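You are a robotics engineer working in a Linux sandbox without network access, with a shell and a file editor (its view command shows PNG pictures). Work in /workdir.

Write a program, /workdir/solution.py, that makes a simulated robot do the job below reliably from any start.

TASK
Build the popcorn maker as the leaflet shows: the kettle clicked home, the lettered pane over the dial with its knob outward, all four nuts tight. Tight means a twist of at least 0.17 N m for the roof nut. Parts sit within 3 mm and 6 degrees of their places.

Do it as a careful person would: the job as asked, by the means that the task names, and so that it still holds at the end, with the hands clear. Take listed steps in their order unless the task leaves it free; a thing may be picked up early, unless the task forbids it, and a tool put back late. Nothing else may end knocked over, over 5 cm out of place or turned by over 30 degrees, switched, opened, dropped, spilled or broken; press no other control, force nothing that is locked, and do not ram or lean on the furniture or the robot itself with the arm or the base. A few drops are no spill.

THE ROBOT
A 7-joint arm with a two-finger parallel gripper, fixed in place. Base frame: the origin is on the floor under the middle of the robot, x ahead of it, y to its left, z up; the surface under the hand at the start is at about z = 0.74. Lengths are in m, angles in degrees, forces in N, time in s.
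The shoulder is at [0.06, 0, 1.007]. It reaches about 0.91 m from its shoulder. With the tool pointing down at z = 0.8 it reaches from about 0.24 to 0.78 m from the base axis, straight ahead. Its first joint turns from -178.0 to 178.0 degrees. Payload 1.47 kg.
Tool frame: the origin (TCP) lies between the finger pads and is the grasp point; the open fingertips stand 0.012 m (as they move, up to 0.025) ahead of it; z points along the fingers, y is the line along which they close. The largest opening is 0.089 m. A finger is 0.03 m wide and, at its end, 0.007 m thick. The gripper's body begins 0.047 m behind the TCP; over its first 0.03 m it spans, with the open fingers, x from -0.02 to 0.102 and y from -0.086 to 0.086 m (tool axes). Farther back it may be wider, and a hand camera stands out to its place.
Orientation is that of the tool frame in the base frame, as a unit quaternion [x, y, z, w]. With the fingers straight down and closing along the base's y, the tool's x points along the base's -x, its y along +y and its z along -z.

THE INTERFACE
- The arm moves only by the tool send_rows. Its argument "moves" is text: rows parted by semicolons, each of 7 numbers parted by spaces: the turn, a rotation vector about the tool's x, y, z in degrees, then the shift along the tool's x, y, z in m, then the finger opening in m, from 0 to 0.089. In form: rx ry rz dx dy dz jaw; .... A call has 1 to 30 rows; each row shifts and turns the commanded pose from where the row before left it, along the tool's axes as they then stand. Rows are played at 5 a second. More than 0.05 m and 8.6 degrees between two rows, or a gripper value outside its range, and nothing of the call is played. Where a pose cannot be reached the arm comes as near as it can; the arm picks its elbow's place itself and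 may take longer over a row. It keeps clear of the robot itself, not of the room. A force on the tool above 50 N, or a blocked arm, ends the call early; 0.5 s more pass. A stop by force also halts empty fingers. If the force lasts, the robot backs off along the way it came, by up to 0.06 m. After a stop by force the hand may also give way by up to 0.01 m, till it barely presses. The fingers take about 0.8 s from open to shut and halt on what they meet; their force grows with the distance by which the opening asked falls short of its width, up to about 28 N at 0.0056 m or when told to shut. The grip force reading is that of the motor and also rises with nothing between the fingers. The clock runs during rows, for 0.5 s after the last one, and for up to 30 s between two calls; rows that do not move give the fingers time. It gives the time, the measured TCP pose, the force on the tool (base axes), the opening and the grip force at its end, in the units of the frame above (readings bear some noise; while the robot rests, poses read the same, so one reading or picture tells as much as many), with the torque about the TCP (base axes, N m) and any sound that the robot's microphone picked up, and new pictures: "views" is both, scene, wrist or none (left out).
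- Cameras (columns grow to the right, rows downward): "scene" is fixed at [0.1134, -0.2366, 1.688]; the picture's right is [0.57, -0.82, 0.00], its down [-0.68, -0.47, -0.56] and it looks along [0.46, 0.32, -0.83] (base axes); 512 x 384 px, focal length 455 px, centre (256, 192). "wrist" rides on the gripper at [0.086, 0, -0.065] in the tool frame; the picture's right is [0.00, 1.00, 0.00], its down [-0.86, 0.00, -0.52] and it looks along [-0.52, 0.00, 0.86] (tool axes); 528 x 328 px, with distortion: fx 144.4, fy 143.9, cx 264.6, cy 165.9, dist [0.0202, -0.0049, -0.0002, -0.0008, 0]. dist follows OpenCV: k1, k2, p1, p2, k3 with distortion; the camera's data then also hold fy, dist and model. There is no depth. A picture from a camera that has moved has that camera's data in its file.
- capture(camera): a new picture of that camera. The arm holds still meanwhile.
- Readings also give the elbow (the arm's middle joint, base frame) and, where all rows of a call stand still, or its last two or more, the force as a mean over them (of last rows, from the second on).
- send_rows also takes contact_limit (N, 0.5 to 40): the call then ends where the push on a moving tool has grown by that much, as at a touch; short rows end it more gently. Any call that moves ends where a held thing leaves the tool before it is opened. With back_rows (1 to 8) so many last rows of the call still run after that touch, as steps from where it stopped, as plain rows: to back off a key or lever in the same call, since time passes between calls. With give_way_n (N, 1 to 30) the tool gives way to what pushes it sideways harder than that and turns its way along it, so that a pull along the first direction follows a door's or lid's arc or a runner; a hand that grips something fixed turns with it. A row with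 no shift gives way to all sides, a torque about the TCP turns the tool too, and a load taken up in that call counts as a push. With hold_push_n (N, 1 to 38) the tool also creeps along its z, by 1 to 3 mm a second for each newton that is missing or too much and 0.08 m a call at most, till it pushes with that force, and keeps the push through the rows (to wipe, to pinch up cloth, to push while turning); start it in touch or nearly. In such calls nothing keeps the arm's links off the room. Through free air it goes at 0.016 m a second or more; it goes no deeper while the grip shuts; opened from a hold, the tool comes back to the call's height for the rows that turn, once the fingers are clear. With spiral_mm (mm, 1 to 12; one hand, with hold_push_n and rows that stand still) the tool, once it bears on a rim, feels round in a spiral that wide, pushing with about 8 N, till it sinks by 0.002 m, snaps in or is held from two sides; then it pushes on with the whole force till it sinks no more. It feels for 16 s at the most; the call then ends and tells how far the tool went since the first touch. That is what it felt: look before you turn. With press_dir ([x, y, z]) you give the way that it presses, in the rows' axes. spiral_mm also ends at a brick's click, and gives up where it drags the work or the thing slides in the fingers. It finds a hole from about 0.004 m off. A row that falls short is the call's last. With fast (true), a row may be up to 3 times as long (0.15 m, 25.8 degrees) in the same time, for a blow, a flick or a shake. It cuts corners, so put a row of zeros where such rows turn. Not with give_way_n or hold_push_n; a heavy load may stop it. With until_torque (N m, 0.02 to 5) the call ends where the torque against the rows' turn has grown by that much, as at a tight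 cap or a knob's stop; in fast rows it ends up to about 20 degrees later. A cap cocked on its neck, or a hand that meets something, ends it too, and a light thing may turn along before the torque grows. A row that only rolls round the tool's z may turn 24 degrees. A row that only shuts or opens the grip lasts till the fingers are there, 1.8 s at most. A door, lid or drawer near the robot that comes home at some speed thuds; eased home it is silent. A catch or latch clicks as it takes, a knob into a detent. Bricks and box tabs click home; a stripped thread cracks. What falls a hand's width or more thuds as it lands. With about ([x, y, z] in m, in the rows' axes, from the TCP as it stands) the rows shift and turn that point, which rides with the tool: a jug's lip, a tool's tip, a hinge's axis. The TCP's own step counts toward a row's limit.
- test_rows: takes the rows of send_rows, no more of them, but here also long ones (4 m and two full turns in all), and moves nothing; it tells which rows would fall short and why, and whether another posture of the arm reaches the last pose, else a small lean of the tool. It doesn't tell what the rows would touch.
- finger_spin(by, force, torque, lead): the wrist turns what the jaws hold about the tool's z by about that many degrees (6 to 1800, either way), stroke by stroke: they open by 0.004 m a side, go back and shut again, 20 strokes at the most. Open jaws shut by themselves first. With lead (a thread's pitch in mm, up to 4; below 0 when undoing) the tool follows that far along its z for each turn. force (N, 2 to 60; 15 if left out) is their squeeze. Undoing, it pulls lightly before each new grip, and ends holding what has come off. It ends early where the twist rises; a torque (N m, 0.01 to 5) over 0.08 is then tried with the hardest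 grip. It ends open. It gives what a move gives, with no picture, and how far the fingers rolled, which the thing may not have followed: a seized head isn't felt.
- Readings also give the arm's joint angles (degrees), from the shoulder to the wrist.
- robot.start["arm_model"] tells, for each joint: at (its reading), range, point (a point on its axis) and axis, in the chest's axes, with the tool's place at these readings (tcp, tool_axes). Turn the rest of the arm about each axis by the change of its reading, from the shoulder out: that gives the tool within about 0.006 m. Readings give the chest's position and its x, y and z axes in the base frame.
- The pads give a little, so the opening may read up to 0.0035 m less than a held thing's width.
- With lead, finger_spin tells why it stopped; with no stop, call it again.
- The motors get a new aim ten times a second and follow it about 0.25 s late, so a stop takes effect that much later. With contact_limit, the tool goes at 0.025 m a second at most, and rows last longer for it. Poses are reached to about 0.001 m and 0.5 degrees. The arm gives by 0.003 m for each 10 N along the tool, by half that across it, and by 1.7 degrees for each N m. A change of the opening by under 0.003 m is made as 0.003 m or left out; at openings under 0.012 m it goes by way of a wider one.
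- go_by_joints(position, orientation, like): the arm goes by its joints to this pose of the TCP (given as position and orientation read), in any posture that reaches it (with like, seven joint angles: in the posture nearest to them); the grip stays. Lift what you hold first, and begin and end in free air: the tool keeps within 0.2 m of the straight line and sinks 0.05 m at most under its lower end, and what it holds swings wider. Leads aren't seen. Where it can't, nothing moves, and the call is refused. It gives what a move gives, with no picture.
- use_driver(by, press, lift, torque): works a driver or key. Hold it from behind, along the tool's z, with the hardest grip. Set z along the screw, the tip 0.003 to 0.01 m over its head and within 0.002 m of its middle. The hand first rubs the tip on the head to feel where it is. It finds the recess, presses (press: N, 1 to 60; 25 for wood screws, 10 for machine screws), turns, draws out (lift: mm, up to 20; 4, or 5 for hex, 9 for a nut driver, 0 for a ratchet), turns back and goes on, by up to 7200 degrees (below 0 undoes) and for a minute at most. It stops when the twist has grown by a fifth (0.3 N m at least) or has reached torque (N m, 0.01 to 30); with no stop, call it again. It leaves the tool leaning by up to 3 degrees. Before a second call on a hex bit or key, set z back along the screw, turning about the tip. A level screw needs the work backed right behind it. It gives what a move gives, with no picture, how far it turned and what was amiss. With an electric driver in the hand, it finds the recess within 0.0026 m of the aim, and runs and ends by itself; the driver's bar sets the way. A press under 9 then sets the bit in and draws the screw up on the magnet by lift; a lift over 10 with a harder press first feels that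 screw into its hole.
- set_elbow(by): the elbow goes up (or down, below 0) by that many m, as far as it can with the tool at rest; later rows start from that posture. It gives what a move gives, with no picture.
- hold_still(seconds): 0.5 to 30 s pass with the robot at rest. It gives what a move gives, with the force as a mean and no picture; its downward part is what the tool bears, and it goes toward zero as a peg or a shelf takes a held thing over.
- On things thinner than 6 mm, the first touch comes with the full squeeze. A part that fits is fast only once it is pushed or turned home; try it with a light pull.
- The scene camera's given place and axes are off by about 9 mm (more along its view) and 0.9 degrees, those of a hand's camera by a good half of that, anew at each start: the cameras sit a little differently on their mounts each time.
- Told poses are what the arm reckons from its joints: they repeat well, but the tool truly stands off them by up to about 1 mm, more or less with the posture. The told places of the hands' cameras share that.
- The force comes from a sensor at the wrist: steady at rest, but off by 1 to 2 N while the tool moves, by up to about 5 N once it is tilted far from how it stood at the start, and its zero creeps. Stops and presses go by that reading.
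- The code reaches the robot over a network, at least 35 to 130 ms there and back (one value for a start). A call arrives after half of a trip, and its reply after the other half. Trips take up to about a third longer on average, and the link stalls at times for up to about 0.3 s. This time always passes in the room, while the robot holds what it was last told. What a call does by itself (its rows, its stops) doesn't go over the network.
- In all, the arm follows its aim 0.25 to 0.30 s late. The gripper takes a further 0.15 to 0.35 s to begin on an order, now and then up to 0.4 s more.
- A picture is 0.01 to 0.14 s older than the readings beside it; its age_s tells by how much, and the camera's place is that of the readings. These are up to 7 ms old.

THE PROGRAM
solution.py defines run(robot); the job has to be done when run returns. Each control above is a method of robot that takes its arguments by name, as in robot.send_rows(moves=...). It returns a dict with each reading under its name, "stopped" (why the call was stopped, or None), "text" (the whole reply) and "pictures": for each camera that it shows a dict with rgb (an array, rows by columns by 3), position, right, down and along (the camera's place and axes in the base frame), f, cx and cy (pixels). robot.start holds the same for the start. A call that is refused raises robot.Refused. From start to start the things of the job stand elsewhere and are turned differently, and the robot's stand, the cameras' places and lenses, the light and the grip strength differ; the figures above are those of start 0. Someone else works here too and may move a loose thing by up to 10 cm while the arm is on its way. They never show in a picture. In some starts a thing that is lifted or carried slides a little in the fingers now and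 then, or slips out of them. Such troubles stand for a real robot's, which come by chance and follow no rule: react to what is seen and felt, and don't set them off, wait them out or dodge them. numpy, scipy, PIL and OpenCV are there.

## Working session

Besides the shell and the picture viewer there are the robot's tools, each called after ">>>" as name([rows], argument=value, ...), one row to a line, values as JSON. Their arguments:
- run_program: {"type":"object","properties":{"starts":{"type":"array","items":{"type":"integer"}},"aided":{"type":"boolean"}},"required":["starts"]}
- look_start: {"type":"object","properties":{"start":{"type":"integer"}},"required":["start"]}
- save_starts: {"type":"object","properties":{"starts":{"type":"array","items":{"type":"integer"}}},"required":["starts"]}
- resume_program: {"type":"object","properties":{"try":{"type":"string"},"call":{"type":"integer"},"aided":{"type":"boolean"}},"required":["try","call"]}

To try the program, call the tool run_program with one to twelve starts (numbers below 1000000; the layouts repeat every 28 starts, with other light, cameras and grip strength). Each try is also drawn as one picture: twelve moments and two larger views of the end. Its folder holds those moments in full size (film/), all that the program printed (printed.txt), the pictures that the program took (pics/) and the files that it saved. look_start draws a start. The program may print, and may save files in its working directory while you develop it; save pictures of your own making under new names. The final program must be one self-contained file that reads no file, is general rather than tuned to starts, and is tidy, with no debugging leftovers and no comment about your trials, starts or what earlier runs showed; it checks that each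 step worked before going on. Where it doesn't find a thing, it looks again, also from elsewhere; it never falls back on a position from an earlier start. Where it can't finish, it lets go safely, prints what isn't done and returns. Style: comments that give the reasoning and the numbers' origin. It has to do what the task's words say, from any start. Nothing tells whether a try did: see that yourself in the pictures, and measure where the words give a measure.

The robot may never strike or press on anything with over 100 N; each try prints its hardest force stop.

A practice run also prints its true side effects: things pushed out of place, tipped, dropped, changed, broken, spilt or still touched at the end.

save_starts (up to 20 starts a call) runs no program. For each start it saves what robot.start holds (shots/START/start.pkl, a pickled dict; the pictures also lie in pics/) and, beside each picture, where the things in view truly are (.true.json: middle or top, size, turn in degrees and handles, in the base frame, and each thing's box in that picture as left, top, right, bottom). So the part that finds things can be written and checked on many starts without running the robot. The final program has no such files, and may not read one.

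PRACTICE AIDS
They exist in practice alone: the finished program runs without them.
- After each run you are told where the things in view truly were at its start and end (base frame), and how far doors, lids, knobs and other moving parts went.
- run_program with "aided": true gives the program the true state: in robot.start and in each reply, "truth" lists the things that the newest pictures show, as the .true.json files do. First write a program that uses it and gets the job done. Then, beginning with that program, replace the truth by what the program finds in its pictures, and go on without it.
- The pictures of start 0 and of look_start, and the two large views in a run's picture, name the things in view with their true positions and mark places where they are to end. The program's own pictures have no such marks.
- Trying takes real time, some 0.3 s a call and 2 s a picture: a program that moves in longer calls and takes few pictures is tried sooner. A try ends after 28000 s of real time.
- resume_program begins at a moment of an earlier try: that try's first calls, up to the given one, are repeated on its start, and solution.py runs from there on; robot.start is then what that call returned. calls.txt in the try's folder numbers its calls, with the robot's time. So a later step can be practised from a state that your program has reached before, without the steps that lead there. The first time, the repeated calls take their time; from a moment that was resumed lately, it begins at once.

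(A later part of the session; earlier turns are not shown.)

```bash
cd /workdir && cat dev/p7b_move.py
```

```text
# ---------------------------------------------------------------------------- moving things

# Places to try for a pane, along and across its slot, which takes it from about 1 mm off.
SEARCH = 0.001 * np.array([(0, 0), (1.2, 0), (-1.2, 0), (0, 1), (0, -1), (1.2, 1), (-1.2, -1),
                           (1.2, -1), (-1.2, 1), (2.5, 0), (-2.5, 0), (0, 2), (0, -2)])

# A pane in a rack on one corner, with its lower edge resting on the slot's far end. The slot
# is too short for a pane's long edge, but a corner finds it from 0.008 m off.
COCKED = Pose(-0.047 * X, turn(-8.6 * Y)) @ Pose(0.0585 * X)


def by_cost(way):
    return way[0]


def raised(pose, angle):
    """A pane that lies or leans, hinged up about its bottom edge."""
    return pose @ Pose(R=turn(-np.sign(pose.R[2, 1]) * angle * X))


def under_edge(pose, grip, gap, angle, pitch, depth):
    """The tool's pose with the top edge of a pane resting on its lower pad, `depth` from the tip.

    The pane is raised by `angle`, and the fingers lie as the pane would if raised by `pitch`.
    """
    side = np.sign(pose.R[2, 1])
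    edge = raised(pose, angle)(grip.spot - 0.0015 * side * Y)
    pad = (tip_length(gap) - depth) * Z - gap / 2 * side * grip.tool.R[1, 1] * Y
    axes = raised(pose, pitch).R @ grip.tool.R
    return Pose(edge - axes @ pad, axes)


def swept(pose, angle, points):
    """Whether a pane would meet some points as it is raised by an angle."""
    x, y, z = pose.inverse()(points).T
    y = y * np.sign(pose.R[2, 1])
    return ((np.abs(x) < 0.0585) & (y > 0.005) & (np.hypot(y, z) < 0.119)
            & (np.degrees(np.arctan2(y, z)) < angle)).any()


def scoops(pose, grip):
    """Ways to get the lower finger under a pane's top edge and raise it into the grip.

    Each is a cost, an opening, the tool's poses, and the angle by which the pane is raised.
    """
    for pitch, depth in itertools.product((20, 35, 45, 55), (0.011, 0.007, 0.0035)):
        gap = 0.013 + (depth + 0.004) * np.tan(np.radians(pitch))
        stages = [(0, depth), *((pitch * k / 6, depth + 0.002) for k in range(1, 7)), (pitch, 0.022)]
        # A little past the edge, in case the pane slides away before it rides up.
        path = [under_edge(pose, grip, gap, angle, pitch, far) + -0.002 * pose.R[:, 2]
                for angle, far in stages]
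        path.insert(0, path[0] + 0.02 * pose.R[:, 2])
        yield pitch / 30 + 0.012 / depth, gap, path, pitch


class Mover(Bench):
    """Brings parts that lie badly to where the hand can take them well."""

    def free_spots(self, part, site):
        """A few flat places within easy reach that have room for the hand round them."""
        spots = flat_grid((0.38, -0.45), (0.62, 0.45), 0.02).reshape(-1, 3)
        spots = spots[(np.abs(self.floor.beyond(spots)) > part.sort.radius + 0.012)
                      & (np.abs(np.hypot(*spots.T[:2]) - 0.52) < 0.1)
                      & (np.abs(spots[:, 1] - self.floor.pose.p[1]) < self.floor.HALF[1])
                      & (beside(site, spots) > 0.11)]
        taken = self.obstacles(but=part)
        room = np.array([flat_distance(taken, spot).min() for spot in spots]) - part.sort.radius
        cost = flat_distance(spots, part.middle()) - 5 * np.minimum(room, 0.08)
        chosen = []
        for spot in spots[np.argsort(cost)]:
            if all(flat_distance(spot, other) > 0.06 for other in chosen):
                chosen.append(spot)
        return chosen[:8]

    def lying_goals(self, part, spots):
        """Ways to lay a part on its side so that it can then be stood up."""
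        sort, others, goals = part.sort, self.obstacles(but=part), []
        spots = [spot for spot in spots if flat_distance(spot, part.middle()) > 0.03]
        ways = itertools.product(spots, (-120, -90, 90, 120), sort.righting)
        for spot, way, grip in ways:
            axes = turn((heading_of(spot) + way + 90) * Z)
            pose = self.floor.rest(sort, spot, axes @ turn(90 * X))
            if (flat_distance(others, spot).min() > sort.height / 2 + 0.015
                    and self.drawback(pose @ grip.tool, grip.width + 0.016, others, 0.05) < 4):
                goals.append(pose if part.pose.tilt < 150
                             else self.floor.rest(sort, spot, axes @ turn(105 * X)))
        return goals

    def shift(self, part, site):
        """Stands a part on a free flat spot, or else lays it there turned. False if it cannot."""
        sort, spots = part.sort, self.free_spots(part, site)
        if part.pose.tilt > 150:  # it is round, so we are free to choose its yaw
            others = self.obstacles(but=part)
            part.pose = min((part.pose @ upright((0, 0, 0), yaw) for yaw in ROUND),
                            key=lambda pose: self.drawback(pose @ TIPPING_GRIP.tool, 0.041, others, 0.05))
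        standing = [self.floor.rest(sort, spot, turn(yaw * Z)) for spot in spots for yaw in ROUND]
        options, ends = [(standing, sort.all_grips)], [part.pose]
        if part.pose.tilt > 30:
            options.append((self.lying_goals(part, spots), sort.all_grips))
            if sort is POST:  # its two ends are alike
                ends.append(part.pose @ Pose(sort.height * Z, turn(180 * X)))
        if sort is NUT:
            as_it_lies = [self.floor.rest(sort, spot, turn(yaw * Z) @ part.pose.R)
                          for spot in spots for yaw in ROUND]
            options += [(as_it_lies, snatching_grips(part, ahead)) for ahead in (0.003, -0.003)]
        for (goals, grips), pose in itertools.product(options, ends):
            part.pose = pose
            choice = self.plan(part, goals, grips, 0.02)
            if choice:
                self.pick(part, choice[0])
                self.set_down(choice[1])
                self.release()
                return True
        return False

    def rake(self, part):
        """Pushes a part that the hand cannot get at to where it can, with a post as a rake."""
        arm, sort, post = self.arm, part.sort, self.seek(POST)
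        others, beyond = self.obstacles(but=part), self.floor.beyond
        for way, heading in itertools.product((0.06, 0.10, 0.14, 0.18), ROUND):
            ahead = level(heading)
            track = part.middle() + np.outer(spread(-sort.radius - 0.022, way), ahead)
            there = part.pose + way * ahead
            # Nothing may be in the way, and the part cannot be pushed up onto the mat.
            if (min(flat_distance(others, spot).min() for spot in track) < sort.radius + 0.01
                    or beyond(part.middle()) > max(0, beyond(track[-1]) + 0.003)
                    or min(self.drawback(there @ grip.tool, grip.width + 0.016, others, 0.05)
                           for grip in sort.all_grips) > 2):
                continue
            starts = [self.floor.rest(POST, track[0], turn((heading + yaw) * Z)) for yaw in SQUARE]
            grip, start = self.plan(post, starts, POST.grips, 0.02) or (None, None)
            if grip and self.drawback(start @ grip.tool + way * ahead, 0.024, others, 0.02) < 9:
                self.pick(post, grip)
                self.set_down(start)
                arm.go(arm.aim + (self.floor.height(track, 0.012).max() - start.p[2] + 0.003) * Z)
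                arm.push(arm.aim + (way + 0.012) * ahead, step=0.005, contact_limit=4)
                arm.go(arm.aim + -0.005 * ahead)
                part.pose = there
                return self.put_away()
        raise Failed(f"the hand cannot get at the {sort.name}")

    def enter_slot(self, goal, mouth):
        """Finds the slot for the held pane, `mouth` above its goal, by touching lightly.

        Pressing and feeling round would not do: a push on one corner turns it in the fingers.
        """
        arm, up = self.arm, goal.R[:, 2]
        for along, across in SEARCH:
            arm.go(arm.aim + 0.003 * up)
            arm.settle(goal @ Pose((along, across, mouth + 0.003)) @ self.hold.inverse(),
                       point=self.hold.p, tries=4)
            arm.push(arm.aim + -0.011 * up, step=0.001, contact_limit=2)
            if self.above(goal) < mouth - 0.0025:
                log('  entered', along, across)  #dev
                return True
        return False

    def stand_for(self, pane, tool):
        """The cheapest way to park a pane with the tool at a pose in its frame.

        Gives the cost, the pose in a rack, and the quarter turn with which it stands there.
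        """
        choices, others = [(np.inf, None, None)], self.obstacles(but=pane)
        for rack, end, face, spin in itertools.product(self.free_racks(0.015, 0.2, but=pane),
                                                       QUARTERS[::2], QUARTERS[::2], SPINS):
            if (spin @ tool).tilt > 120:
                stand = rack.pose @ end @ COCKED @ face
                turns = 1 - (abs(spin.R[2, 2]) if pane.sort is PANE else spin.R[2, 2])
                cost = self.drawback(stand @ spin @ tool, 0.009, others, 0.05) + 5 * turns
                choices.append((cost, stand, spin))
        return min(choices, key=by_cost)

    def park(self):
        """Stands the held pane in a rack, as near to the right way up as the hand can."""
        arm, pane = self.arm, self.held
        _, stand, spin = self.stand_for(pane, self.hold.inverse())
        if stand is None:
            raise Failed(f"no rack can take the {pane.sort.name}")
        self.hold = self.hold @ spin.inverse()
        log('park', stand, stand @ self.hold.inverse())  #dev
        # How low it hangs from the fingers is felt first, on the rim beside the slot.
        rim = stand @ Pose(0.0048 * Y) @ self.hold.inverse() + RACK.height * Z
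        self.travel(rim + pane.sort.slide * Z)
        if (arm.push(rim + -0.02 * Z, contact_limit=2)
                or not self.enter_slot(stand, self.above(stand))):
            raise Failed(f"the {pane.sort.name} does not go into a rack")
        arm.push(arm.aim + -RACK.height * Z, contact_limit=2)
        self.hold, pane.rack = self.hold @ spin, None
        self.release()

    def put_away(self):
        """Sets the held part down where it is safe: a pane in a rack, others on a free spot."""
        arm, part = self.arm, self.held
        arm.push(self.above_all(arm.aim), step=0.005, contact_limit=10)
        if part.sort in PANES:
            return self.park()
        self.watch_held()
        goals = [self.floor.rest(part.sort, spot, turn(yaw * Z))
                 for spot in self.free_spots(part, self.base.pose) for yaw in ROUND]
        others, gap = self.obstacles(), self.grip.width + 0.006
        self.set_down(min(goals, key=lambda goal: self.drawback(goal @ self.hold.inverse(), gap,
                                                                others, 0.03)))
        self.release()

    def alight(self, tool, gap):
        """Comes down to a pose close above the floor; if it touches, it stays just off it."""
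        arm = self.arm
        self.misses.append(tool)
        arm.jaw = gap
        self.travel(tool + 0.025 * Z)
        if not arm.push(tool + -0.001 * Z, contact_limit=2):
            if arm.tool.p[2] > tool.p[2] + 0.003:
                raise Failed("the fingers came down on something")
            arm.go(arm.aim + 0.0005 * Z)
        log('  alight', round((arm.tool.p[2] - tool.p[2]) * 1e3, 1))  #dev

    def scoop(self, pane, grip, gap, path):
        """Raises a pane's edge on the lower finger until it lies in the grip, and lifts it."""
        arm = self.arm
        self.alight(path[0], gap)
        # Whatever stops one of these steps has only come sooner than thought.
        for last, pose in zip(path, path[1:]):
            arm.push(Pose(arm.aim.p + pose.p - last.p, pose.R), step=0.004, contact_limit=5)
        _DEV['tag'] = 'scooped'; self.snap()  #dev
        arm.grip(0)
        if not 0.001 < arm.gap < 0.006:
            raise Failed(f"the fingers missed the {pane.sort.name}")
        self.misses.pop()
        self.held, self.grip, self.hold, self.sighted = pane, grip, grip.tool.inverse(), None
        arm.loaded = True
        arm.push(arm.aim + 0.05 * Z, step=0.005, contact_limit=8)

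    def retrieve(self, pane):
        """Takes up a pane that lies, leans or stands turned, and parks it. False if it cannot."""
        others, best, choice = self.obstacles(but=pane), np.inf, None
        others = others[flat_distance(others, pane.middle()) < 0.4]
        for spin, grip in itertools.product(SPINS, EDGE_GRIPS + CORNER_GRIPS):
            frame = pane.pose @ spin  # the edge to be gripped is this frame's top
            tool = frame @ grip.tool
            ways = [(self.path_cost([tool + 0.045 * rise(tool), tool], 0.019, others)
                     + 4 * self.mishandled(tool), functools.partial(self.pick, pane, grip))]
            if grip in EDGE_GRIPS and abs(frame.R[2, 1]) > 0.2:
                ways += [(cost + self.path_cost(path[:2] + path[2::2], gap, others)
                          + 4 * self.mishandled(path[0]),
                          functools.partial(self.scoop, pane, grip, gap, path))
                         for cost, gap, path, pitch in scoops(frame, grip)
                         if not swept(frame, pitch, others)]
            cost, way = min(ways, key=by_cost)
            if cost < best:
                cost += self.stand_for(pane, spin @ grip.tool)[0]
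            if cost < best:
                best, choice = cost, (spin, way)
        log('retrieve', round(best, 2), choice and (choice[1].func.__name__, pane.pose @ choice[0] @ choice[1].args[1].tool, choice[1].args[1].spot, choice[1].args[2:3]))  #dev
        if choice is None:
            return False
        spin, take = choice
        pane.pose, pane.rack = pane.pose @ spin, None
        take()
        self.hold = self.hold @ spin.inverse()
        self.park()
        return True
```

```bash
cd /workdir && cat dev/p8_job.py
```

```text
# ---------------------------------------------------------------------------- the job

RODS = [quarter((ROD, ROD, 0)) for quarter in QUARTERS]

# The leaflet's steps, each with its seats in the base's frame, whose x axis points to the
# dial. The heights are those at which the parts rest when they are home.
STEPS = [(CATCHER, [Pose()]),
         (KETTLE, [Pose(0.028 * Z)]),
         (STIRRER, [Pose(0.040 * Z)]),
         (LID, [Pose(0.070 * Z)]),
         (POST, [Pose(rod - 0.004 * Z) for rod in RODS]),
         (PANE, [upright(ROD * level(side), side - 90) for side in (90, 180, 270)]),
         (HATCH, [upright(ROD * X, -90)]),
         (ROOF, [Pose(POST_TOP * Z)]),
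         (NUT, [Pose(rod + 0.125 * Z) for rod in RODS])]


class Job(Mover):
    """Builds the parts in, one after another."""

    def site(self, parts=()):
        """Where to build: so near that the hand can stand upright over every rod."""
        def spare(pose):
            axes = hand_axes(heading_of(pose.p))
            return min(wrist_state(Pose(pose(rod + 0.17 * Z), axes))[0] for rod in RODS)

        base = self.base
        inward = -level(heading_of(base.pose.p - SHOULDER))
        front, way = max(base.points(), key=lambda point: point @ inward), 0.0
        # The base stays on the mat, well within 0.05 m of where it stood, and short of `parts`.
        while (spare(base.pose + way * inward) < 0.05 and way + self.drawn < 0.039
               and self.floor.beyond(front + way * inward) < -0.008
               and not any(self.in_the_way(part, base.pose + way * inward) for part in parts)):
            way += 0.004
        log('draw', way, spare(base.pose), spare(base.pose + way * inward))  #dev
        return base.pose + (way if way > 0.01 else 0) * inward

    def in_the_way(self, part, site):
        now, then = (beside(pose, part.points()).min() for pose in (self.base.pose, site))
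        return then < min(0.012, now - 0.001)

    def prepare(self):
        """Clears the site, and slides the base there by its pedestal."""
        arm, base, site = self.arm, self.base, self.site()
        for part in self.parts[1:]:
            # Nuts come last, when the maker stands tall. Beside it the hand then needs 0.07 m,
            # and more for a nut that lies, which only a close look tells.
            gap = beside(site, part.middle())
            if not (self.in_the_way(part, site) or part.sort in SMALL and gap < 0.105):
                continue
            if not self.inspect(part):
                self.lost = True
                raise Failed(f"the {part.sort.name} is no longer where it was")
            if self.in_the_way(part, site) or part.sort is NUT and (gap < 0.07 or part.pose.tilt > 4):
                self.shift(part, site)
        goal = self.site(self.parts[1:])
        way = goal.p - base.pose.p
        if not way.any():
            return
        choice = self.plan(base, [goal], BASE.grips, 0.02)
        if choice is None:
            raise Failed("the hand cannot get at the base")
        self.approach(base, choice[0])
        self.close_on(base, choice[0])
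        self.drawn += np.linalg.norm(way)
        # Aiming a little higher takes weight off its feet, so that it slides and does not tip.
        arm.push(arm.aim + 0.005 * Z)
        arm.push(arm.aim + way, step=0.005)
        arm.push(arm.aim + -0.005 * Z)
        self.release()
        base.pose = goal
        self.measure_base(self.close_looks(base))

    def fetch(self, sort, vacant):
        """Picks up a part so that it can go into a vacant seat. Gives its pose in that seat."""
        seats = [seat @ upright((0, 0, 0), yaw) for seat in vacant for yaw in sort.yaws]
        passed = []  # parts that the hand cannot get at, perhaps until a neighbour is gone
        for _ in range(10):
            part = self.seek(sort, passed)
            goals = [self.base.pose @ each for each in seats]
            # How a tipped part sits in the fingers is too uncertain for fitting it.
            steady = sort in PANES or part.pose.tilt < 4
            choice = steady and self.plan(part, goals, sort.grips, sort.stroke)
            if choice:
                self.pick(part, choice[0])
                return seats[goals.index(choice[1])]
            if self.retrieve(part) if sort in PANES else self.shift(part, self.base.pose):
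                continue
            passed.append(part)
            if len(passed) < len(vacant):
                continue
            if sort is POST or not self.wanted(POST):
                break
            self.rake(part)
            passed.clear()
        raise Failed(f"the {sort.name} cannot be taken so that it fits")

    def line_up(self, seat):
        """Holds the part over the mouth of its seat, by a fresh look at both."""
        sort = self.held.sort
        hover = (sort.stroke + sort.slide) * Z
        self.travel(within_reach(self.base.pose @ seat @ self.hold.inverse() + hover), rest=1)
        _DEV['tag'] = 'hover ' + sort.name  #dev
        view = self.watch_held()
        if sort is not ROOF:  # the roof hides the deck
            self.measure_base([view], 0.0005)
        tool = self.base.pose @ seat @ self.hold.inverse()
        if self.drawback(tool, self.grip.width + 0.004, self.obstacles(), sort.stroke) == np.inf:
            raise Failed(f"the {sort.name} has slid too far in the fingers")
        self.arm.go(within_reach(tool + hover))

    def enter(self, goal):
        """Brings the held part from above into the mouth of its seat, or onto its rim."""
        arm, stroke = self.arm, self.held.sort.stroke
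        tool = goal @ self.hold.inverse() + stroke * Z
        if arm.push(tool + 0.004 * Z, step=0.004, contact_limit=3):
            arm.settle(tool + 0.004 * Z, point=self.hold.p, tries=4)
            return arm.push(arm.aim + -0.009 * Z, step=0.0015, contact_limit=2)
        return False

    def gauge(self, goal):
        """Feels how a pane has slid and turned in the fingers, by touching it on two rods."""
        arm, edge, clear = self.arm, [], self.held.sort.slide * Z
        for end in (-1, 1):
            tool = goal @ Pose((0.018 * end, 0, ROD_TOP)) @ self.hold.inverse()
            arm.go(within_reach(tool + clear))
            if all(arm.push(tool + z * Z, step=0.0015, contact_limit=2) for z in (0.015, -0.010)):
                raise Failed(f"the {self.held.sort.name} misses the rods")
            edge.append((arm.tool @ self.hold).inverse()(goal((ROD * end, 0, ROD_TOP))))
            arm.go(arm.aim + 0.005 * Z, within_reach(tool + clear))
        (x, _, z), rise_of_middle = edge[1] - edge[0], np.mean(edge, 0)[2]
        swing = np.array([0, 0, 0, 0, -np.degrees(np.arctan(z / x)), 0])
        log('  gauge', round(rise_of_middle * 1e3, 1), round(swing[4], 2))  #dev
        self.hold = moved(self.hold @ Pose(rise_of_middle * Z), swing,
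                          Pose(self.grip.pads, self.hold.R))

    def wiggle(self):
        """Presses lightly and turns the part to and fro, for its corners to find their way."""
        tool, axis = self.arm.aim, Pose((self.arm.aim @ self.hold).p)
        poses = [moved(tool, np.array([0, 0, 0, 0, 0, yaw]), axis)
                 for yaw in (1, 2, 3, 2, 1, 0, -1, -2, -3, -2, -1, 0)]
        self.arm.play(poses, hold_push_n=3, press_dir=(-tool.R[2]).tolist())

    def lower(self, goal):
        """Pushes the held part down, gently, feeling round if it sticks. True if it seems home."""
        arm, sort = self.arm, self.held.sort
        # A long part that stops a little short may only have slid, and cannot fall from there.
        slack = sort.slide if sort.stroke > 0.1 else 0.0025
        remedies = [lambda: self.feel(3, spiral=3), self.wiggle, lambda: self.feel(3, spiral=5)]
        for _ in range(12):
            left = self.above(goal)
            log('  above', round(left * 1e3, 1), 'side', np.round(((arm.tool @ self.hold).p - goal.p)[:2] * 1e3, 1))  #dev
            arm.push(arm.aim + -(left + 0.003) * Z, step=0.004 if left > 0.02 else 0.002,
                     contact_limit=5)
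            stuck = self.above(goal) > left - 0.002
            if stuck and self.above(goal) > slack:
                self.watch_held()
            if self.above(goal) < (slack if stuck else 0.0025):
                log('  home', round(self.above(goal) * 1e3, 1), 'side', np.round(((arm.tool @ self.hold).p - goal.p)[:2] * 1e3, 1))  #dev
                return True
            if stuck:
                if sort in PANES or not remedies:
                    break
                remedies.pop(0)()
        return False

    def insert(self, goal):
        """Takes the held part from above its seat down into it. True if it seems home."""
        sort = self.held.sort
        if sort in PANES:
            self.gauge(goal)
            self.arm.go(goal @ self.hold.inverse() + (ROD_TOP + 0.005) * Z)
            self.arm.push(self.arm.aim + -0.010 * Z, contact_limit=2)
            return self.enter_slot(goal, POST_TOP) and self.lower(goal)
        entered = self.enter(goal)
        if sort is NUT:
            return self.screw_down(goal)
        if not entered and self.above(goal) > max(0.0025, sort.stroke - 0.006):
            self.feel(3, spiral=3)
        return self.lower(goal)

    def lift_out(self, goal):
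        rest = self.held.sort.stroke + 0.015 - self.above(goal)
        if rest > 0 and not self.arm.push(self.arm.aim + rest * Z, step=0.004, contact_limit=10):
            raise Failed(f"the {self.held.sort.name} is stuck")

    def excess(self, part):
        """How far a part stands above where it is thought to be, felt with the shut fingers."""
        # On the pin in the kettle, on the catcher's wall, and else on top. One fingertip does
        # it, so that nothing wedges between the two; at a post their edge passes by the rod.
        spots = {KETTLE: 0.036 * Z, CATCHER: self.grip.spot + 0.008 * Z}
        felt = self.touch(part.pose(spots.get(part.sort, part.sort.height * Z)),
                          0.021 * X if part.sort is POST else 0.0035 * Y)
        if felt is None:
            self.lost = True
            raise Failed(f"the {part.sort.name} is not in its place")
        return felt

    def click(self):
        """Presses the kettle, which the shut fingers touch, until it is heard to snap home."""
        for force in (24, 32):  # its catch takes about 20 N
            if "snap" not in self.arm.sounds:
                self.feel(force)
        return "snap" in self.arm.sounds

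    def screw_down(self, goal):
        """Spins the held nut, which rests on its rod, until it is tight."""
        arm = self.arm
        log('  nut rests', round(self.above(goal) * 1e3, 1))  #dev
        self.feel(3, spiral=3)  # else it may fall off the rod when the fingers first open
        log('  nut rests', round(self.above(goal) * 1e3, 1))  #dev
        # On its thread a nut rests 0.006 m above its seat, and on the rod's end 0.008 m.
        if not 0.002 < self.above(goal) < (0.009 if "two sides" in str(arm.stopped) else 0.0072):
            return False
        arm.loaded = False  # the fingers let go between strokes
        # It takes about six turns, and a call ends after two and a half. The pitch is 1 mm.
        # The twist asked is half as much again as the 0.17 N m needed.
        for _ in range(5):
            arm.call("finger_spin", by=1440, lead=1.0, torque=0.25, force=15)
            if arm.stopped:
                break
        if "on nothing" in str(arm.stopped):
            self.lost = True
            raise Failed("a nut fell off its rod")
        if "torque asked" not in str(arm.stopped):
            self.unscrew()
        return True

    def unscrew(self):
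        """Takes off a nut that has not taken the thread, or has seized on its way."""
        arm = self.arm
        for _ in range(4):
            arm.loaded = False
            arm.call("finger_spin", by=-1440, lead=-1.0, torque=0.5, force=15)
            # The call ends with the fingers open, unless they hold what has come off.
            arm.loaded = 0.001 < arm.gap < self.grip.width + 0.002
            if arm.loaded:
                break
        raise Failed("a nut does not screw down")

    def build_in(self, sort, vacant):
        """Puts one part into one of the vacant seats, and strikes that off the list."""
        seat = self.fetch(sort, vacant)
        part, arm, inside = self.held, self.arm, False
        for _ in range(3):
            if not inside:
                self.line_up(seat)
            goal = self.base.pose @ seat
            arm.sounds.clear()
            if not (self.lower(goal) if inside else self.insert(goal)):
                self.lift_out(goal)
                inside = False
                continue
            self.release()
            part.pose = goal + (part.pose(self.grip.spot) - goal(self.grip.spot)) * (1, 1, 0)
            excess = self.excess(part)
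            home = excess < 0.004 and self.click() if sort is KETTLE else excess < 0.002
            arm.go(arm.aim + 0.02 * Z, step=0.01)
            if home:
                if sort is not KETTLE:  # which was felt before its click
                    arm.correct_heights(-np.clip(excess, -0.002, 0.002) / 2)
                part.pose, part.built = goal, True
                vacant.remove(min(vacant, key=lambda each: flat_distance(each.p, seat.p)))
                return
            part.pose = part.pose + excess * Z
            arm.grip(self.grip.width + 0.006)
            self.close_on(part, self.grip)
            inside = sort.stroke > 0.1
            if sort is NUT:
                self.unscrew()
            elif inside:
                self.wiggle()
            else:
                self.lift_out(goal)
        raise Failed(f"the {sort.name} does not go home")

    def let_go(self):
        """Frees the hand and takes it up clear."""
        arm = self.arm
        if self.held and self.held is not self.base and arm.loaded and arm.gap > 0.001:
            try:
                self.put_away()
            except Failed:
                # Whatever is below, it is better set on that than dropped.
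                arm.loaded, self.lost = False, True
                arm.push(arm.aim.at_height(TABLE + 0.03), step=0.005, contact_limit=3)
        if self.held and self.held.sort in PANES:  # it lies somewhere below
            self.held.pose = upright(arm.tool.p * (1, 1, 0) + MAT * Z)
            self.held.rack, self.held.certainty = None, 0.0
        self.held, arm.loaded = None, False
        arm.grip(min(OPEN, arm.gap + 0.008))
        arm.push(arm.aim + 0.03 * Z, step=0.005, contact_limit=10)
        self.withdraw()

    def attempt(self, step, *arguments):
        """Tries a step a few times, looking afresh after each mishap."""
        for again in range(5):
            try:
                if again:
                    self.let_go()
                if self.lost or again > 1:
                    self.survey()
                step(*arguments)
                return True
            except (Failed, self.arm.robot.Refused) as mishap:
                print(f"Mishap: {mishap}.")
                log('MISHAP', mishap)  #dev
        return False


def run(robot):
    job = Job(robot)
    left = [(sort, list(seats)) for sort, seats in STEPS]
    left = job.restore(left)  #dev
    if job.attempt(job.prepare):
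        job.checkpoint(left)  #dev
        while left and job.attempt(job.build_in, *left[0]):
            left = [(sort, vacant) for sort, vacant in left if vacant]
            job.checkpoint(left)  #dev
    try:
        job.let_go()
    except (Failed, robot.Refused) as mishap:
        print(f"The hand may not be clear: {mishap}.")
    if left:
        print("Not built in: " + ", ".join(f"{len(seats)} {sort.name}" for sort, seats in left) + ".")
    else:
        print("The popcorn maker is built.")
#<dev
import pickle as _pk, glob as _gl, traceback as _tb
_SORTS = {s.name: s for s in (BASE, CATCHER, KETTLE, STIRRER, LID, POST, RACK, PANE, HATCH, ROOF, NUT)}
def _checkpoint(s, left):
    k = 17 - sum(len(v) for _, v in left); log('=== done', k, left and left[0][0].name); P = lambda p: (p.p, p.R)
    _pk.dump(dict(k=k, left=[(q.name, [P(x) for x in v]) for q, v in left], t=s.arm.reply['time'], tcp=s.arm.tool.p, mount=s.mount, aim=P(s.arm.aim), jaw=s.arm.jaw, call=_DEV['call'], floor=P(s.floor.pose), leaflet=s.leaflet, sag=s.arm.sag, surveys=s.surveys,
        parts=[(p.sort.name, P(p.pose), p.built, s.parts.index(p.rack) if p.rack in s.parts else None) for p in s.parts]), open(f"ck_{k:02d}_c{_DEV['call']}.pkl", 'wb'))
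def _restore(s, left):
    if s.arm.reply['time'] < 1: return left
    for f in sorted(_gl.glob('/workdir/runs/*/ck_*.pkl'))[::-1]:
        d = _pk.load(open(f, 'rb'))
        if 'floor' in d and abs(d['t'] - s.arm.reply['time']) < 0.3 and np.allclose(d['tcp'], s.arm.tool.p + d.get('sag', 0) * Z, atol=3e-4):
            s.arm.correct_heights(d.get('sag', 0))
            s.mount, s.arm.aim, s.arm.jaw, _DEV['call'], s.leaflet, s.surveys, s.drawn = d['mount'], Pose(*d['aim']), d['jaw'], d['call'], d['leaflet'], d['surveys'], 1
            s.lost = False; s.floor = Floor.__new__(Floor); s.floor.pose = Pose(*d['floor']); s.pegs = s.floor.pose(PEGS); s.leaflet = s.leaflet[s.leaflet[:, 0] > 0.7]
            s.parts = [Part(_SORTS[n], Pose(*p)) for n, p, _, _ in d['parts']]
            for part, (_, _, built, rack) in zip(s.parts, d['parts']):
                part.built = built
                if rack is not None: part.rack = s.parts[rack]
            s.base = s.parts[0]; return [(_SORTS[n], [Pose(*x) for x in v]) for n, v in d['left']]
    raise Exception('no checkpoint')
Job.checkpoint, Job.restore, _run = _checkpoint, _restore, run
def run(robot):
    try: _run(robot)
    except Exception: log(_tb.format_exc()); print(_tb.format_exc()[-200:])
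#>dev
```

```bash
cd /workdir && cat dev/p1_head.py dev/p2_arm.py
```

```text
"""Builds the popcorn maker in the order of its leaflet.

The hand camera is calibrated on the maker's base. Every part is then found, measured by
fitting its known edges to close pictures, gripped, measured again in the fingers, felt into
its place, and checked there.

Lengths are in m, angles in degrees, forces in N. The sizes of the parts and of the hand were
measured in calibrated pictures; the other figures of the robot come from its description.
"""
import contextlib
import functools
import itertools

import cv2
import numpy as np
from scipy import ndimage
from scipy.spatial.transform import Rotation

#<dev
import json as _json, os as _os, time as _time
cv2.setNumThreads(1)
np.set_printoptions(precision=4, suppress=True, linewidth=200)
_DEV = {'t': 0.0, 'n': 0, 'pic': 0, 'call': 0, 'on': True}
_KEYS = {'time','position','orientation','ft_force','ft_torque','finger_gap','gripper_force','joint angles','elbow','chest position','chest axes','stopped','text','pictures','truth','taken','mean force',"joints allow a turn about the tool's z of"}
def log(*a):
    line = ' '.join(f'{x:.4f}' if isinstance(x, float) else str(x) for x in a)
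    if not _DEV['on']:
        print(line); return
    with open('log.txt', 'a') as f:
        f.write(f"[{_DEV['t']:.0f}s c{_DEV['call']} p{_DEV['pic']}] {line}\n")
def dbg(name, view, E, size=300, pad=14):
    if len(E) == 0 or _DEV.get('nodbg'): return
    uv = view.project(E[:, :3]); lo, hi = uv.min(0) - pad, uv.max(0) + pad
    c = (lo + hi) / 2; s = size / min(500, (hi - lo).max())
    M = np.array([[s, 0, size / 2 - s * c[0]], [0, s, size / 2 - s * c[1]]])
    im = cv2.warpAffine(np.ascontiguousarray(view.rgb[..., ::-1]).astype(np.uint8), M, (size, size), flags=cv2.INTER_CUBIC)
    for p in uv @ M[:, :2].T + M[:, 2]:
        if abs(p).max() < 2000: cv2.circle(im, (int(p[0] * 8), int(p[1] * 8)), 6, (0, 255, 0), -1, cv2.LINE_AA, 3)
    _DEV['n'] += 1
    cv2.putText(im, f"{_DEV['n']} p{getattr(view,'number',0)} {name}", (2, 12), 0, 0.42, (255, 0, 255), 1, cv2.LINE_AA)
    if _DEV['on']: cv2.imwrite(f"dbg_{_DEV['n']:03d}.jpg", im)
    else: _DEV.setdefault('ims', []).append(im)
#>dev

# ---------------------------------------------------------------------------- geometry

X, Y, Z = np.eye(3)
DOWN = np.diag([1.0, -1.0, -1.0])  # fingers down, the camera on the side away from the robot


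class Failed(Exception):
    """A step did not work."""


def turn(vector):
    """The rotation matrix of a rotation vector in degrees."""
    return cv2.Rodrigues(np.radians(np.asarray(vector, float)))[0]


def rotvec(matrix):
    return Rotation.from_matrix(matrix).as_rotvec(degrees=True)


def unit(vector):
    return vector / max(np.linalg.norm(vector), 1e-12)


def level(heading):
    """The level unit vector that points along a heading."""
    return np.array([np.cos(np.radians(heading)), np.sin(np.radians(heading)), 0.0])


def heading_of(vector):
    return np.degrees(np.arctan2(vector[1], vector[0]))


def wrap(angle, period=360.0):
    return (angle + period / 2) % period - period / 2


def tipping(axis):
    """The shortest rotation, as a vector, that takes the vertical to this axis."""
    return unit(np.cross(Z, axis)) * np.degrees(np.arccos(np.clip(axis[2], -1, 1)))


def flat_distance(a, b):
    return np.linalg.norm((np.asarray(a) - b)[..., :2], axis=-1)


class Pose:
    """A position p and a rotation matrix R; a @ b chains two poses."""

    def __init__(self, p=(0, 0, 0), R=None):
        self.p = np.array(p, float)
        self.R = np.eye(3) if R is None else R

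    def __matmul__(self, other):
        return Pose(self(other.p), self.R @ other.R)

    def __call__(self, points):
        return np.asarray(points, float) @ self.R.T + self.p

    def __add__(self, shift):
        return Pose(self.p + shift, self.R)

    def inverse(self):
        return Pose(-self.p @ self.R, self.R.T)

    def at_height(self, z):
        return self + (z - self.p[2]) * Z

    @property
    def yaw(self):
        return heading_of(self.R[:, 0])

    @property
    def tilt(self):
        return np.degrees(np.arccos(np.clip(self.R[2, 2], -1, 1)))
    #<dev
    def __repr__(self):
        return f'<{self.p[0]:.4f} {self.p[1]:.4f} {self.p[2]:.4f} yaw {self.yaw:.1f} tilt {self.tilt:.1f}>'
    #>dev


def upright(p, yaw=0.0):
    return Pose(p, turn(yaw * Z))


def hand_axes(heading, lean=0.0):
    """Tool axes with the camera toward `heading`; a lean above 0 swings the fingers that way."""
    return turn(heading * Z) @ turn(-lean * Y) @ DOWN


# ---------------------------------------------------------------------------- the arm

SHOULDER = np.array([0.06, 0.0, 1.007])
CAMERA = Pose((0.086, 0.0, -0.065), turn(-31.15 * Y) @ turn(90 * Z))  # in the tool frame
OPEN = 0.089


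def tip_length(gap):
    """How far the fingertips stand ahead of the TCP: they swing on links 0.055 m long."""
    return np.sqrt(0.055 ** 2 - (gap / 2 - 0.009) ** 2) - 0.030


def hand_boxes(gap):
    """Boxes round the hand and wrist in the tool frame, as [box, low or high corner, axis]."""
    tip, half = tip_length(gap), gap / 2
    boxes = [((-0.021, -0.048, -0.077), (0.021, 0.048, -0.047)),  # front of the body
             ((-0.037, -0.050, -0.150), (0.037, 0.050, -0.077)),  # body
             ((-0.048, -0.048, -0.270), (0.048, 0.048, -0.150)),  # wrist
             ((0.069, -0.015, -0.095), (0.103, 0.015, -0.049)),   # camera
             ((0.030, -0.005, -0.125), (0.075, 0.005, -0.075)),   # its stalk
             ((-0.062, -0.018, -0.125), (-0.025, 0.018, -0.081))]  # housing opposite it
    finger = [((-0.015, half, tip - 0.026), (0.015, half + 0.007, tip)),
              ((-0.005, half, tip - 0.026), (0.005, half + 0.014, tip - 0.007)),  # rib on its back
              ((-0.016, half, tip - 0.060), (0.016, half + 0.016, tip - 0.026)),
              ((-0.016, half / 2, -0.060), (0.016, half + 0.032, tip - 0.046)),
              ((-0.012, 0.030, -0.095), (0.012, 0.058 + 0.32 * gap, -0.045))]
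    boxes += finger + [((a[0], -b[1], a[2]), (b[0], -a[1], b[2])) for a, b in finger]
    return np.array(boxes)


def corners(box):
    return np.array(list(itertools.product(*np.transpose(box))))


def wrist_state(tool):
    """With the elbow on top: the spare reach at a tool pose, and the last two joints' angles.

    From the arm's model: upper arm 0.298 m, forearm 0.351 m with its axis 12.75 degrees below
    that line, and the wrist's centre 0.247 m behind the TCP and 0.076 m aside.
    """
    along = tool.R[:, 2]
    flange = tool.p - SHOULDER - 0.247 * along
    forearm = unit(flange)
    for _ in range(3):
        aside = unit(forearm - (forearm @ along) * along)
        wrist = flange - 0.076 * aside
        length = np.linalg.norm(wrist)
        bend = np.arccos(min(1, (length ** 2 + 0.351 ** 2 - 0.298 ** 2) / (2 * length * 0.351)))
        pitch = np.arcsin(wrist[2] / length) - bend - np.radians(12.75)
        forearm = np.cos(pitch) * unit(wrist * (1, 1, 0)) + np.sin(pitch) * Z
    return (0.649 - length, np.degrees(np.arccos(np.clip(forearm @ along, -1, 1))),
            np.degrees(np.arctan2(-aside @ tool.R[:, 1], aside @ tool.R[:, 0])))


def reachable(tool):
    """Neither stretched nor folded flat, the wrist bent, and clear of its stops at 175."""
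    spare, bend, roll = wrist_state(tool)
    folded = bend < 15 or tool.R[:, 2] @ level(heading_of(tool.p)) > 0.3 and spare > 0.36
    return 0.008 < spare < 0.48 and abs(roll) < 150 and not folded


def between(a, b, step, turn_step=8.0):
    """Poses on a straight line from a to b; the hand never rolls through its joint's stop."""
    def split(tool):
        tip = tipping(-tool.R[:, 2])
        roll = heading_of((turn(-tip) @ tool.R)[:, 0])
        azimuth = heading_of(tool.p)
        return tip, azimuth + wrap(roll - azimuth)

    (tip_a, roll_a), (tip_b, roll_b) = split(a), split(b)
    angle = np.hypot(np.linalg.norm(tip_b - tip_a), roll_b - roll_a) * 1.05
    count = max(1, int(np.ceil(max(np.linalg.norm(b.p - a.p) / step, angle / turn_step))))
    return [Pose(a.p + s * (b.p - a.p),
                 turn(tip_a + s * (tip_b - tip_a)) @ hand_axes(roll_a + s * (roll_b - roll_a)))
            for s in np.arange(1, count + 1) / count]


class Arm:
    """Moves the tool by poses in the base frame.

    Rows add to the robot's own aim, which it does not report. `aim` is our reckoning of it.
    """

    def __init__(self, robot):
        self.robot = robot
        self.jaw = min(OPEN, robot.start["finger_gap"])
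        self.loaded = False  # whether the fingers are meant to be holding something
        self.sounds = []
        self.sag = 0.0       # what the heights that the robot tells are found to lack
        self._read(robot.start)
        self._resync()

    def _read(self, reply):
        self.reply = reply
        self.tool = Pose(reply["position"] + self.sag * Z,
                         Rotation.from_quat(reply["orientation"]).as_matrix())
        self.gap = reply["finger_gap"]
        self.force = np.array(reply["ft_force"])
        self.stopped = reply["stopped"]
        self.sounds.append(str(reply.get("heard")))
        _DEV['t'] = reply['time']  #dev

    def _resync(self):
        self.aim, self.arrivals = self.tool, 1

    def correct_heights(self, by):
        """Adds to all heights of the tool: the robot's stand leaves them off by up to 2 mm."""
        self.sag += by
        self.tool, self.aim = self.tool + by * Z, self.aim + by * Z
        log('  sag', round(self.sag * 1e3, 2))  #dev

    def call(self, name, **arguments):
        """Calls a control that leaves the robot's aim where the tool ends."""
        _DEV['call'] += 1  #dev
        self._read(getattr(self.robot, name)(**arguments))
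        log(name, {k: v for k, v in arguments.items() if k != 'moves'}, self.tool, 'gap', self.gap, 'F', self.force, '|', self.stopped and self.stopped[:90], '|', ' / '.join(l for l in self.reply['text'].split('\n') if l.split(':')[0] not in ('time', 'position', 'orientation', 'ft_force', 'finger_gap', 'gripper_force', 'joint angles', 'elbow', 'chest position', 'chest axes', 'stopped') and not l.startswith(('joints allow','stopped in'))))  #dev
        self._resync()
        return self.reply

    def play(self, poses, **options):
        """Sends one row for each pose. True if all of them were played."""
        for first in range(0, len(poses), 30):
            rows = []
            for pose in poses[first:first + 30]:
                move = self.aim.inverse() @ pose
                rows.append(" ".join(f"{v:.5f}" for v in (*rotvec(move.R), *move.p, self.jaw)))
                self.aim = pose
            _DEV['call'] += 1  #dev
            self._read(self.robot.send_rows(moves="; ".join(rows), **options))
            if 'hold_push_n' in options or 'give_way_n' in options or self.stopped or set(self.reply) - _KEYS: log('  rows', len(rows), options, 'off', np.round((self.tool.p - self.aim.p) * 1e3, 1), self.tool, 'gap', self.gap, 'F', self.force, '|', self.stopped and self.stopped[:90], '|', ' / '.join(l for l in self.reply['text'].split('\n') if l.split(':')[0] not in ('time', 'position', 'orientation', 'ft_force', 'finger_gap', 'gripper_force', 'joint angles', 'elbow', 'chest position', 'chest axes', 'stopped') and not l.startswith(('joints allow','stopped in'))))  #dev
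            if self.stopped or "hold_push_n" in options or "give_way_n" in options:
                self._resync()
            if self.stopped:
                if self.loaded and "left the tool" in self.stopped:
                    raise Failed("a part slipped out of the fingers")
                return False
        return True

    def push(self, target, step=0.002, **options):
        """A straight move that may meet something. True if it was not stopped."""
        return self.play(between(self.aim, target, step), **options)

    def go(self, *targets, step=0.045, rest=0):
        """Straight moves through free air, checked at the end."""
        for _ in range(3):
            poses = []
            for target in targets:
                poses += between(poses[-1] if poses else self.aim, target, step)
            if not self.play(poses + poses[-1:] * rest):
                if "left the tool" in self.stopped:
                    continue  # empty fingers have only come off something that they touched
                raise Failed(f"a move was stopped: {self.stopped}")
            miss = self.tool.p - self.aim.p
            twist = rotvec(self.tool.R @ self.aim.R.T)
            if np.linalg.norm(miss) < 0.004 and np.linalg.norm(twist) < 1.5:
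                # The joints move in steps of about 1.5 mm at the tool, so each arrival is a
                # noisy reading of the robot's aim: average them.
                self.arrivals = min(self.arrivals + 1, 8)
                self.aim = Pose(self.aim.p + miss / self.arrivals,
                                turn(twist / self.arrivals) @ self.aim.R)
                return
            log('  missed', targets[-1], miss, twist, self.reply['joint angles'])  #dev
            self._resync()
            targets = targets[-1:]
        raise Failed("the arm does not reach a pose")

    def settle(self, target, tolerance=0.0003, point=(0, 0, 0), tries=6):
        """Goes to a pose until a point that rides with the tool is sideways within tolerance.

        A slightly different height puts the joints on other steps, and so gives a new chance.
        """
        nudge = np.zeros(3)
        for attempt in range(tries):
            self.go(target + nudge, step=0.015)
            miss = (self.tool(point) - target(point)) * (1, 1, 0)
            if np.linalg.norm(miss) < tolerance * (1 + attempt / 6):
                break
            nudge = 0.5 * nudge * (1, 1, 0) - 0.6 * miss + 0.0007 * ((attempt + 1) % 3) * Z
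        log('  settle', attempt, np.round(miss * 1e3, 2))  #dev

    def grip(self, opening):
        self.jaw = opening
        self.play([self.aim] * 3)
        log('  grip', opening, '->', self.gap, self.reply['gripper_force'], self.force)  #dev

    def untwist(self, tool):
        """Goes to a pose high in free air, in the plain posture with the elbow on top."""
        _, bend, roll = wrist_state(tool)
        like = [heading_of(tool.p - SHOULDER), -10, 0, 120, 0, bend, roll]
        self.call("go_by_joints", position=tool.p.tolist(),
                  orientation=Rotation.from_matrix(tool.R).as_quat().tolist(),
                  like=[float(angle) for angle in like])
```

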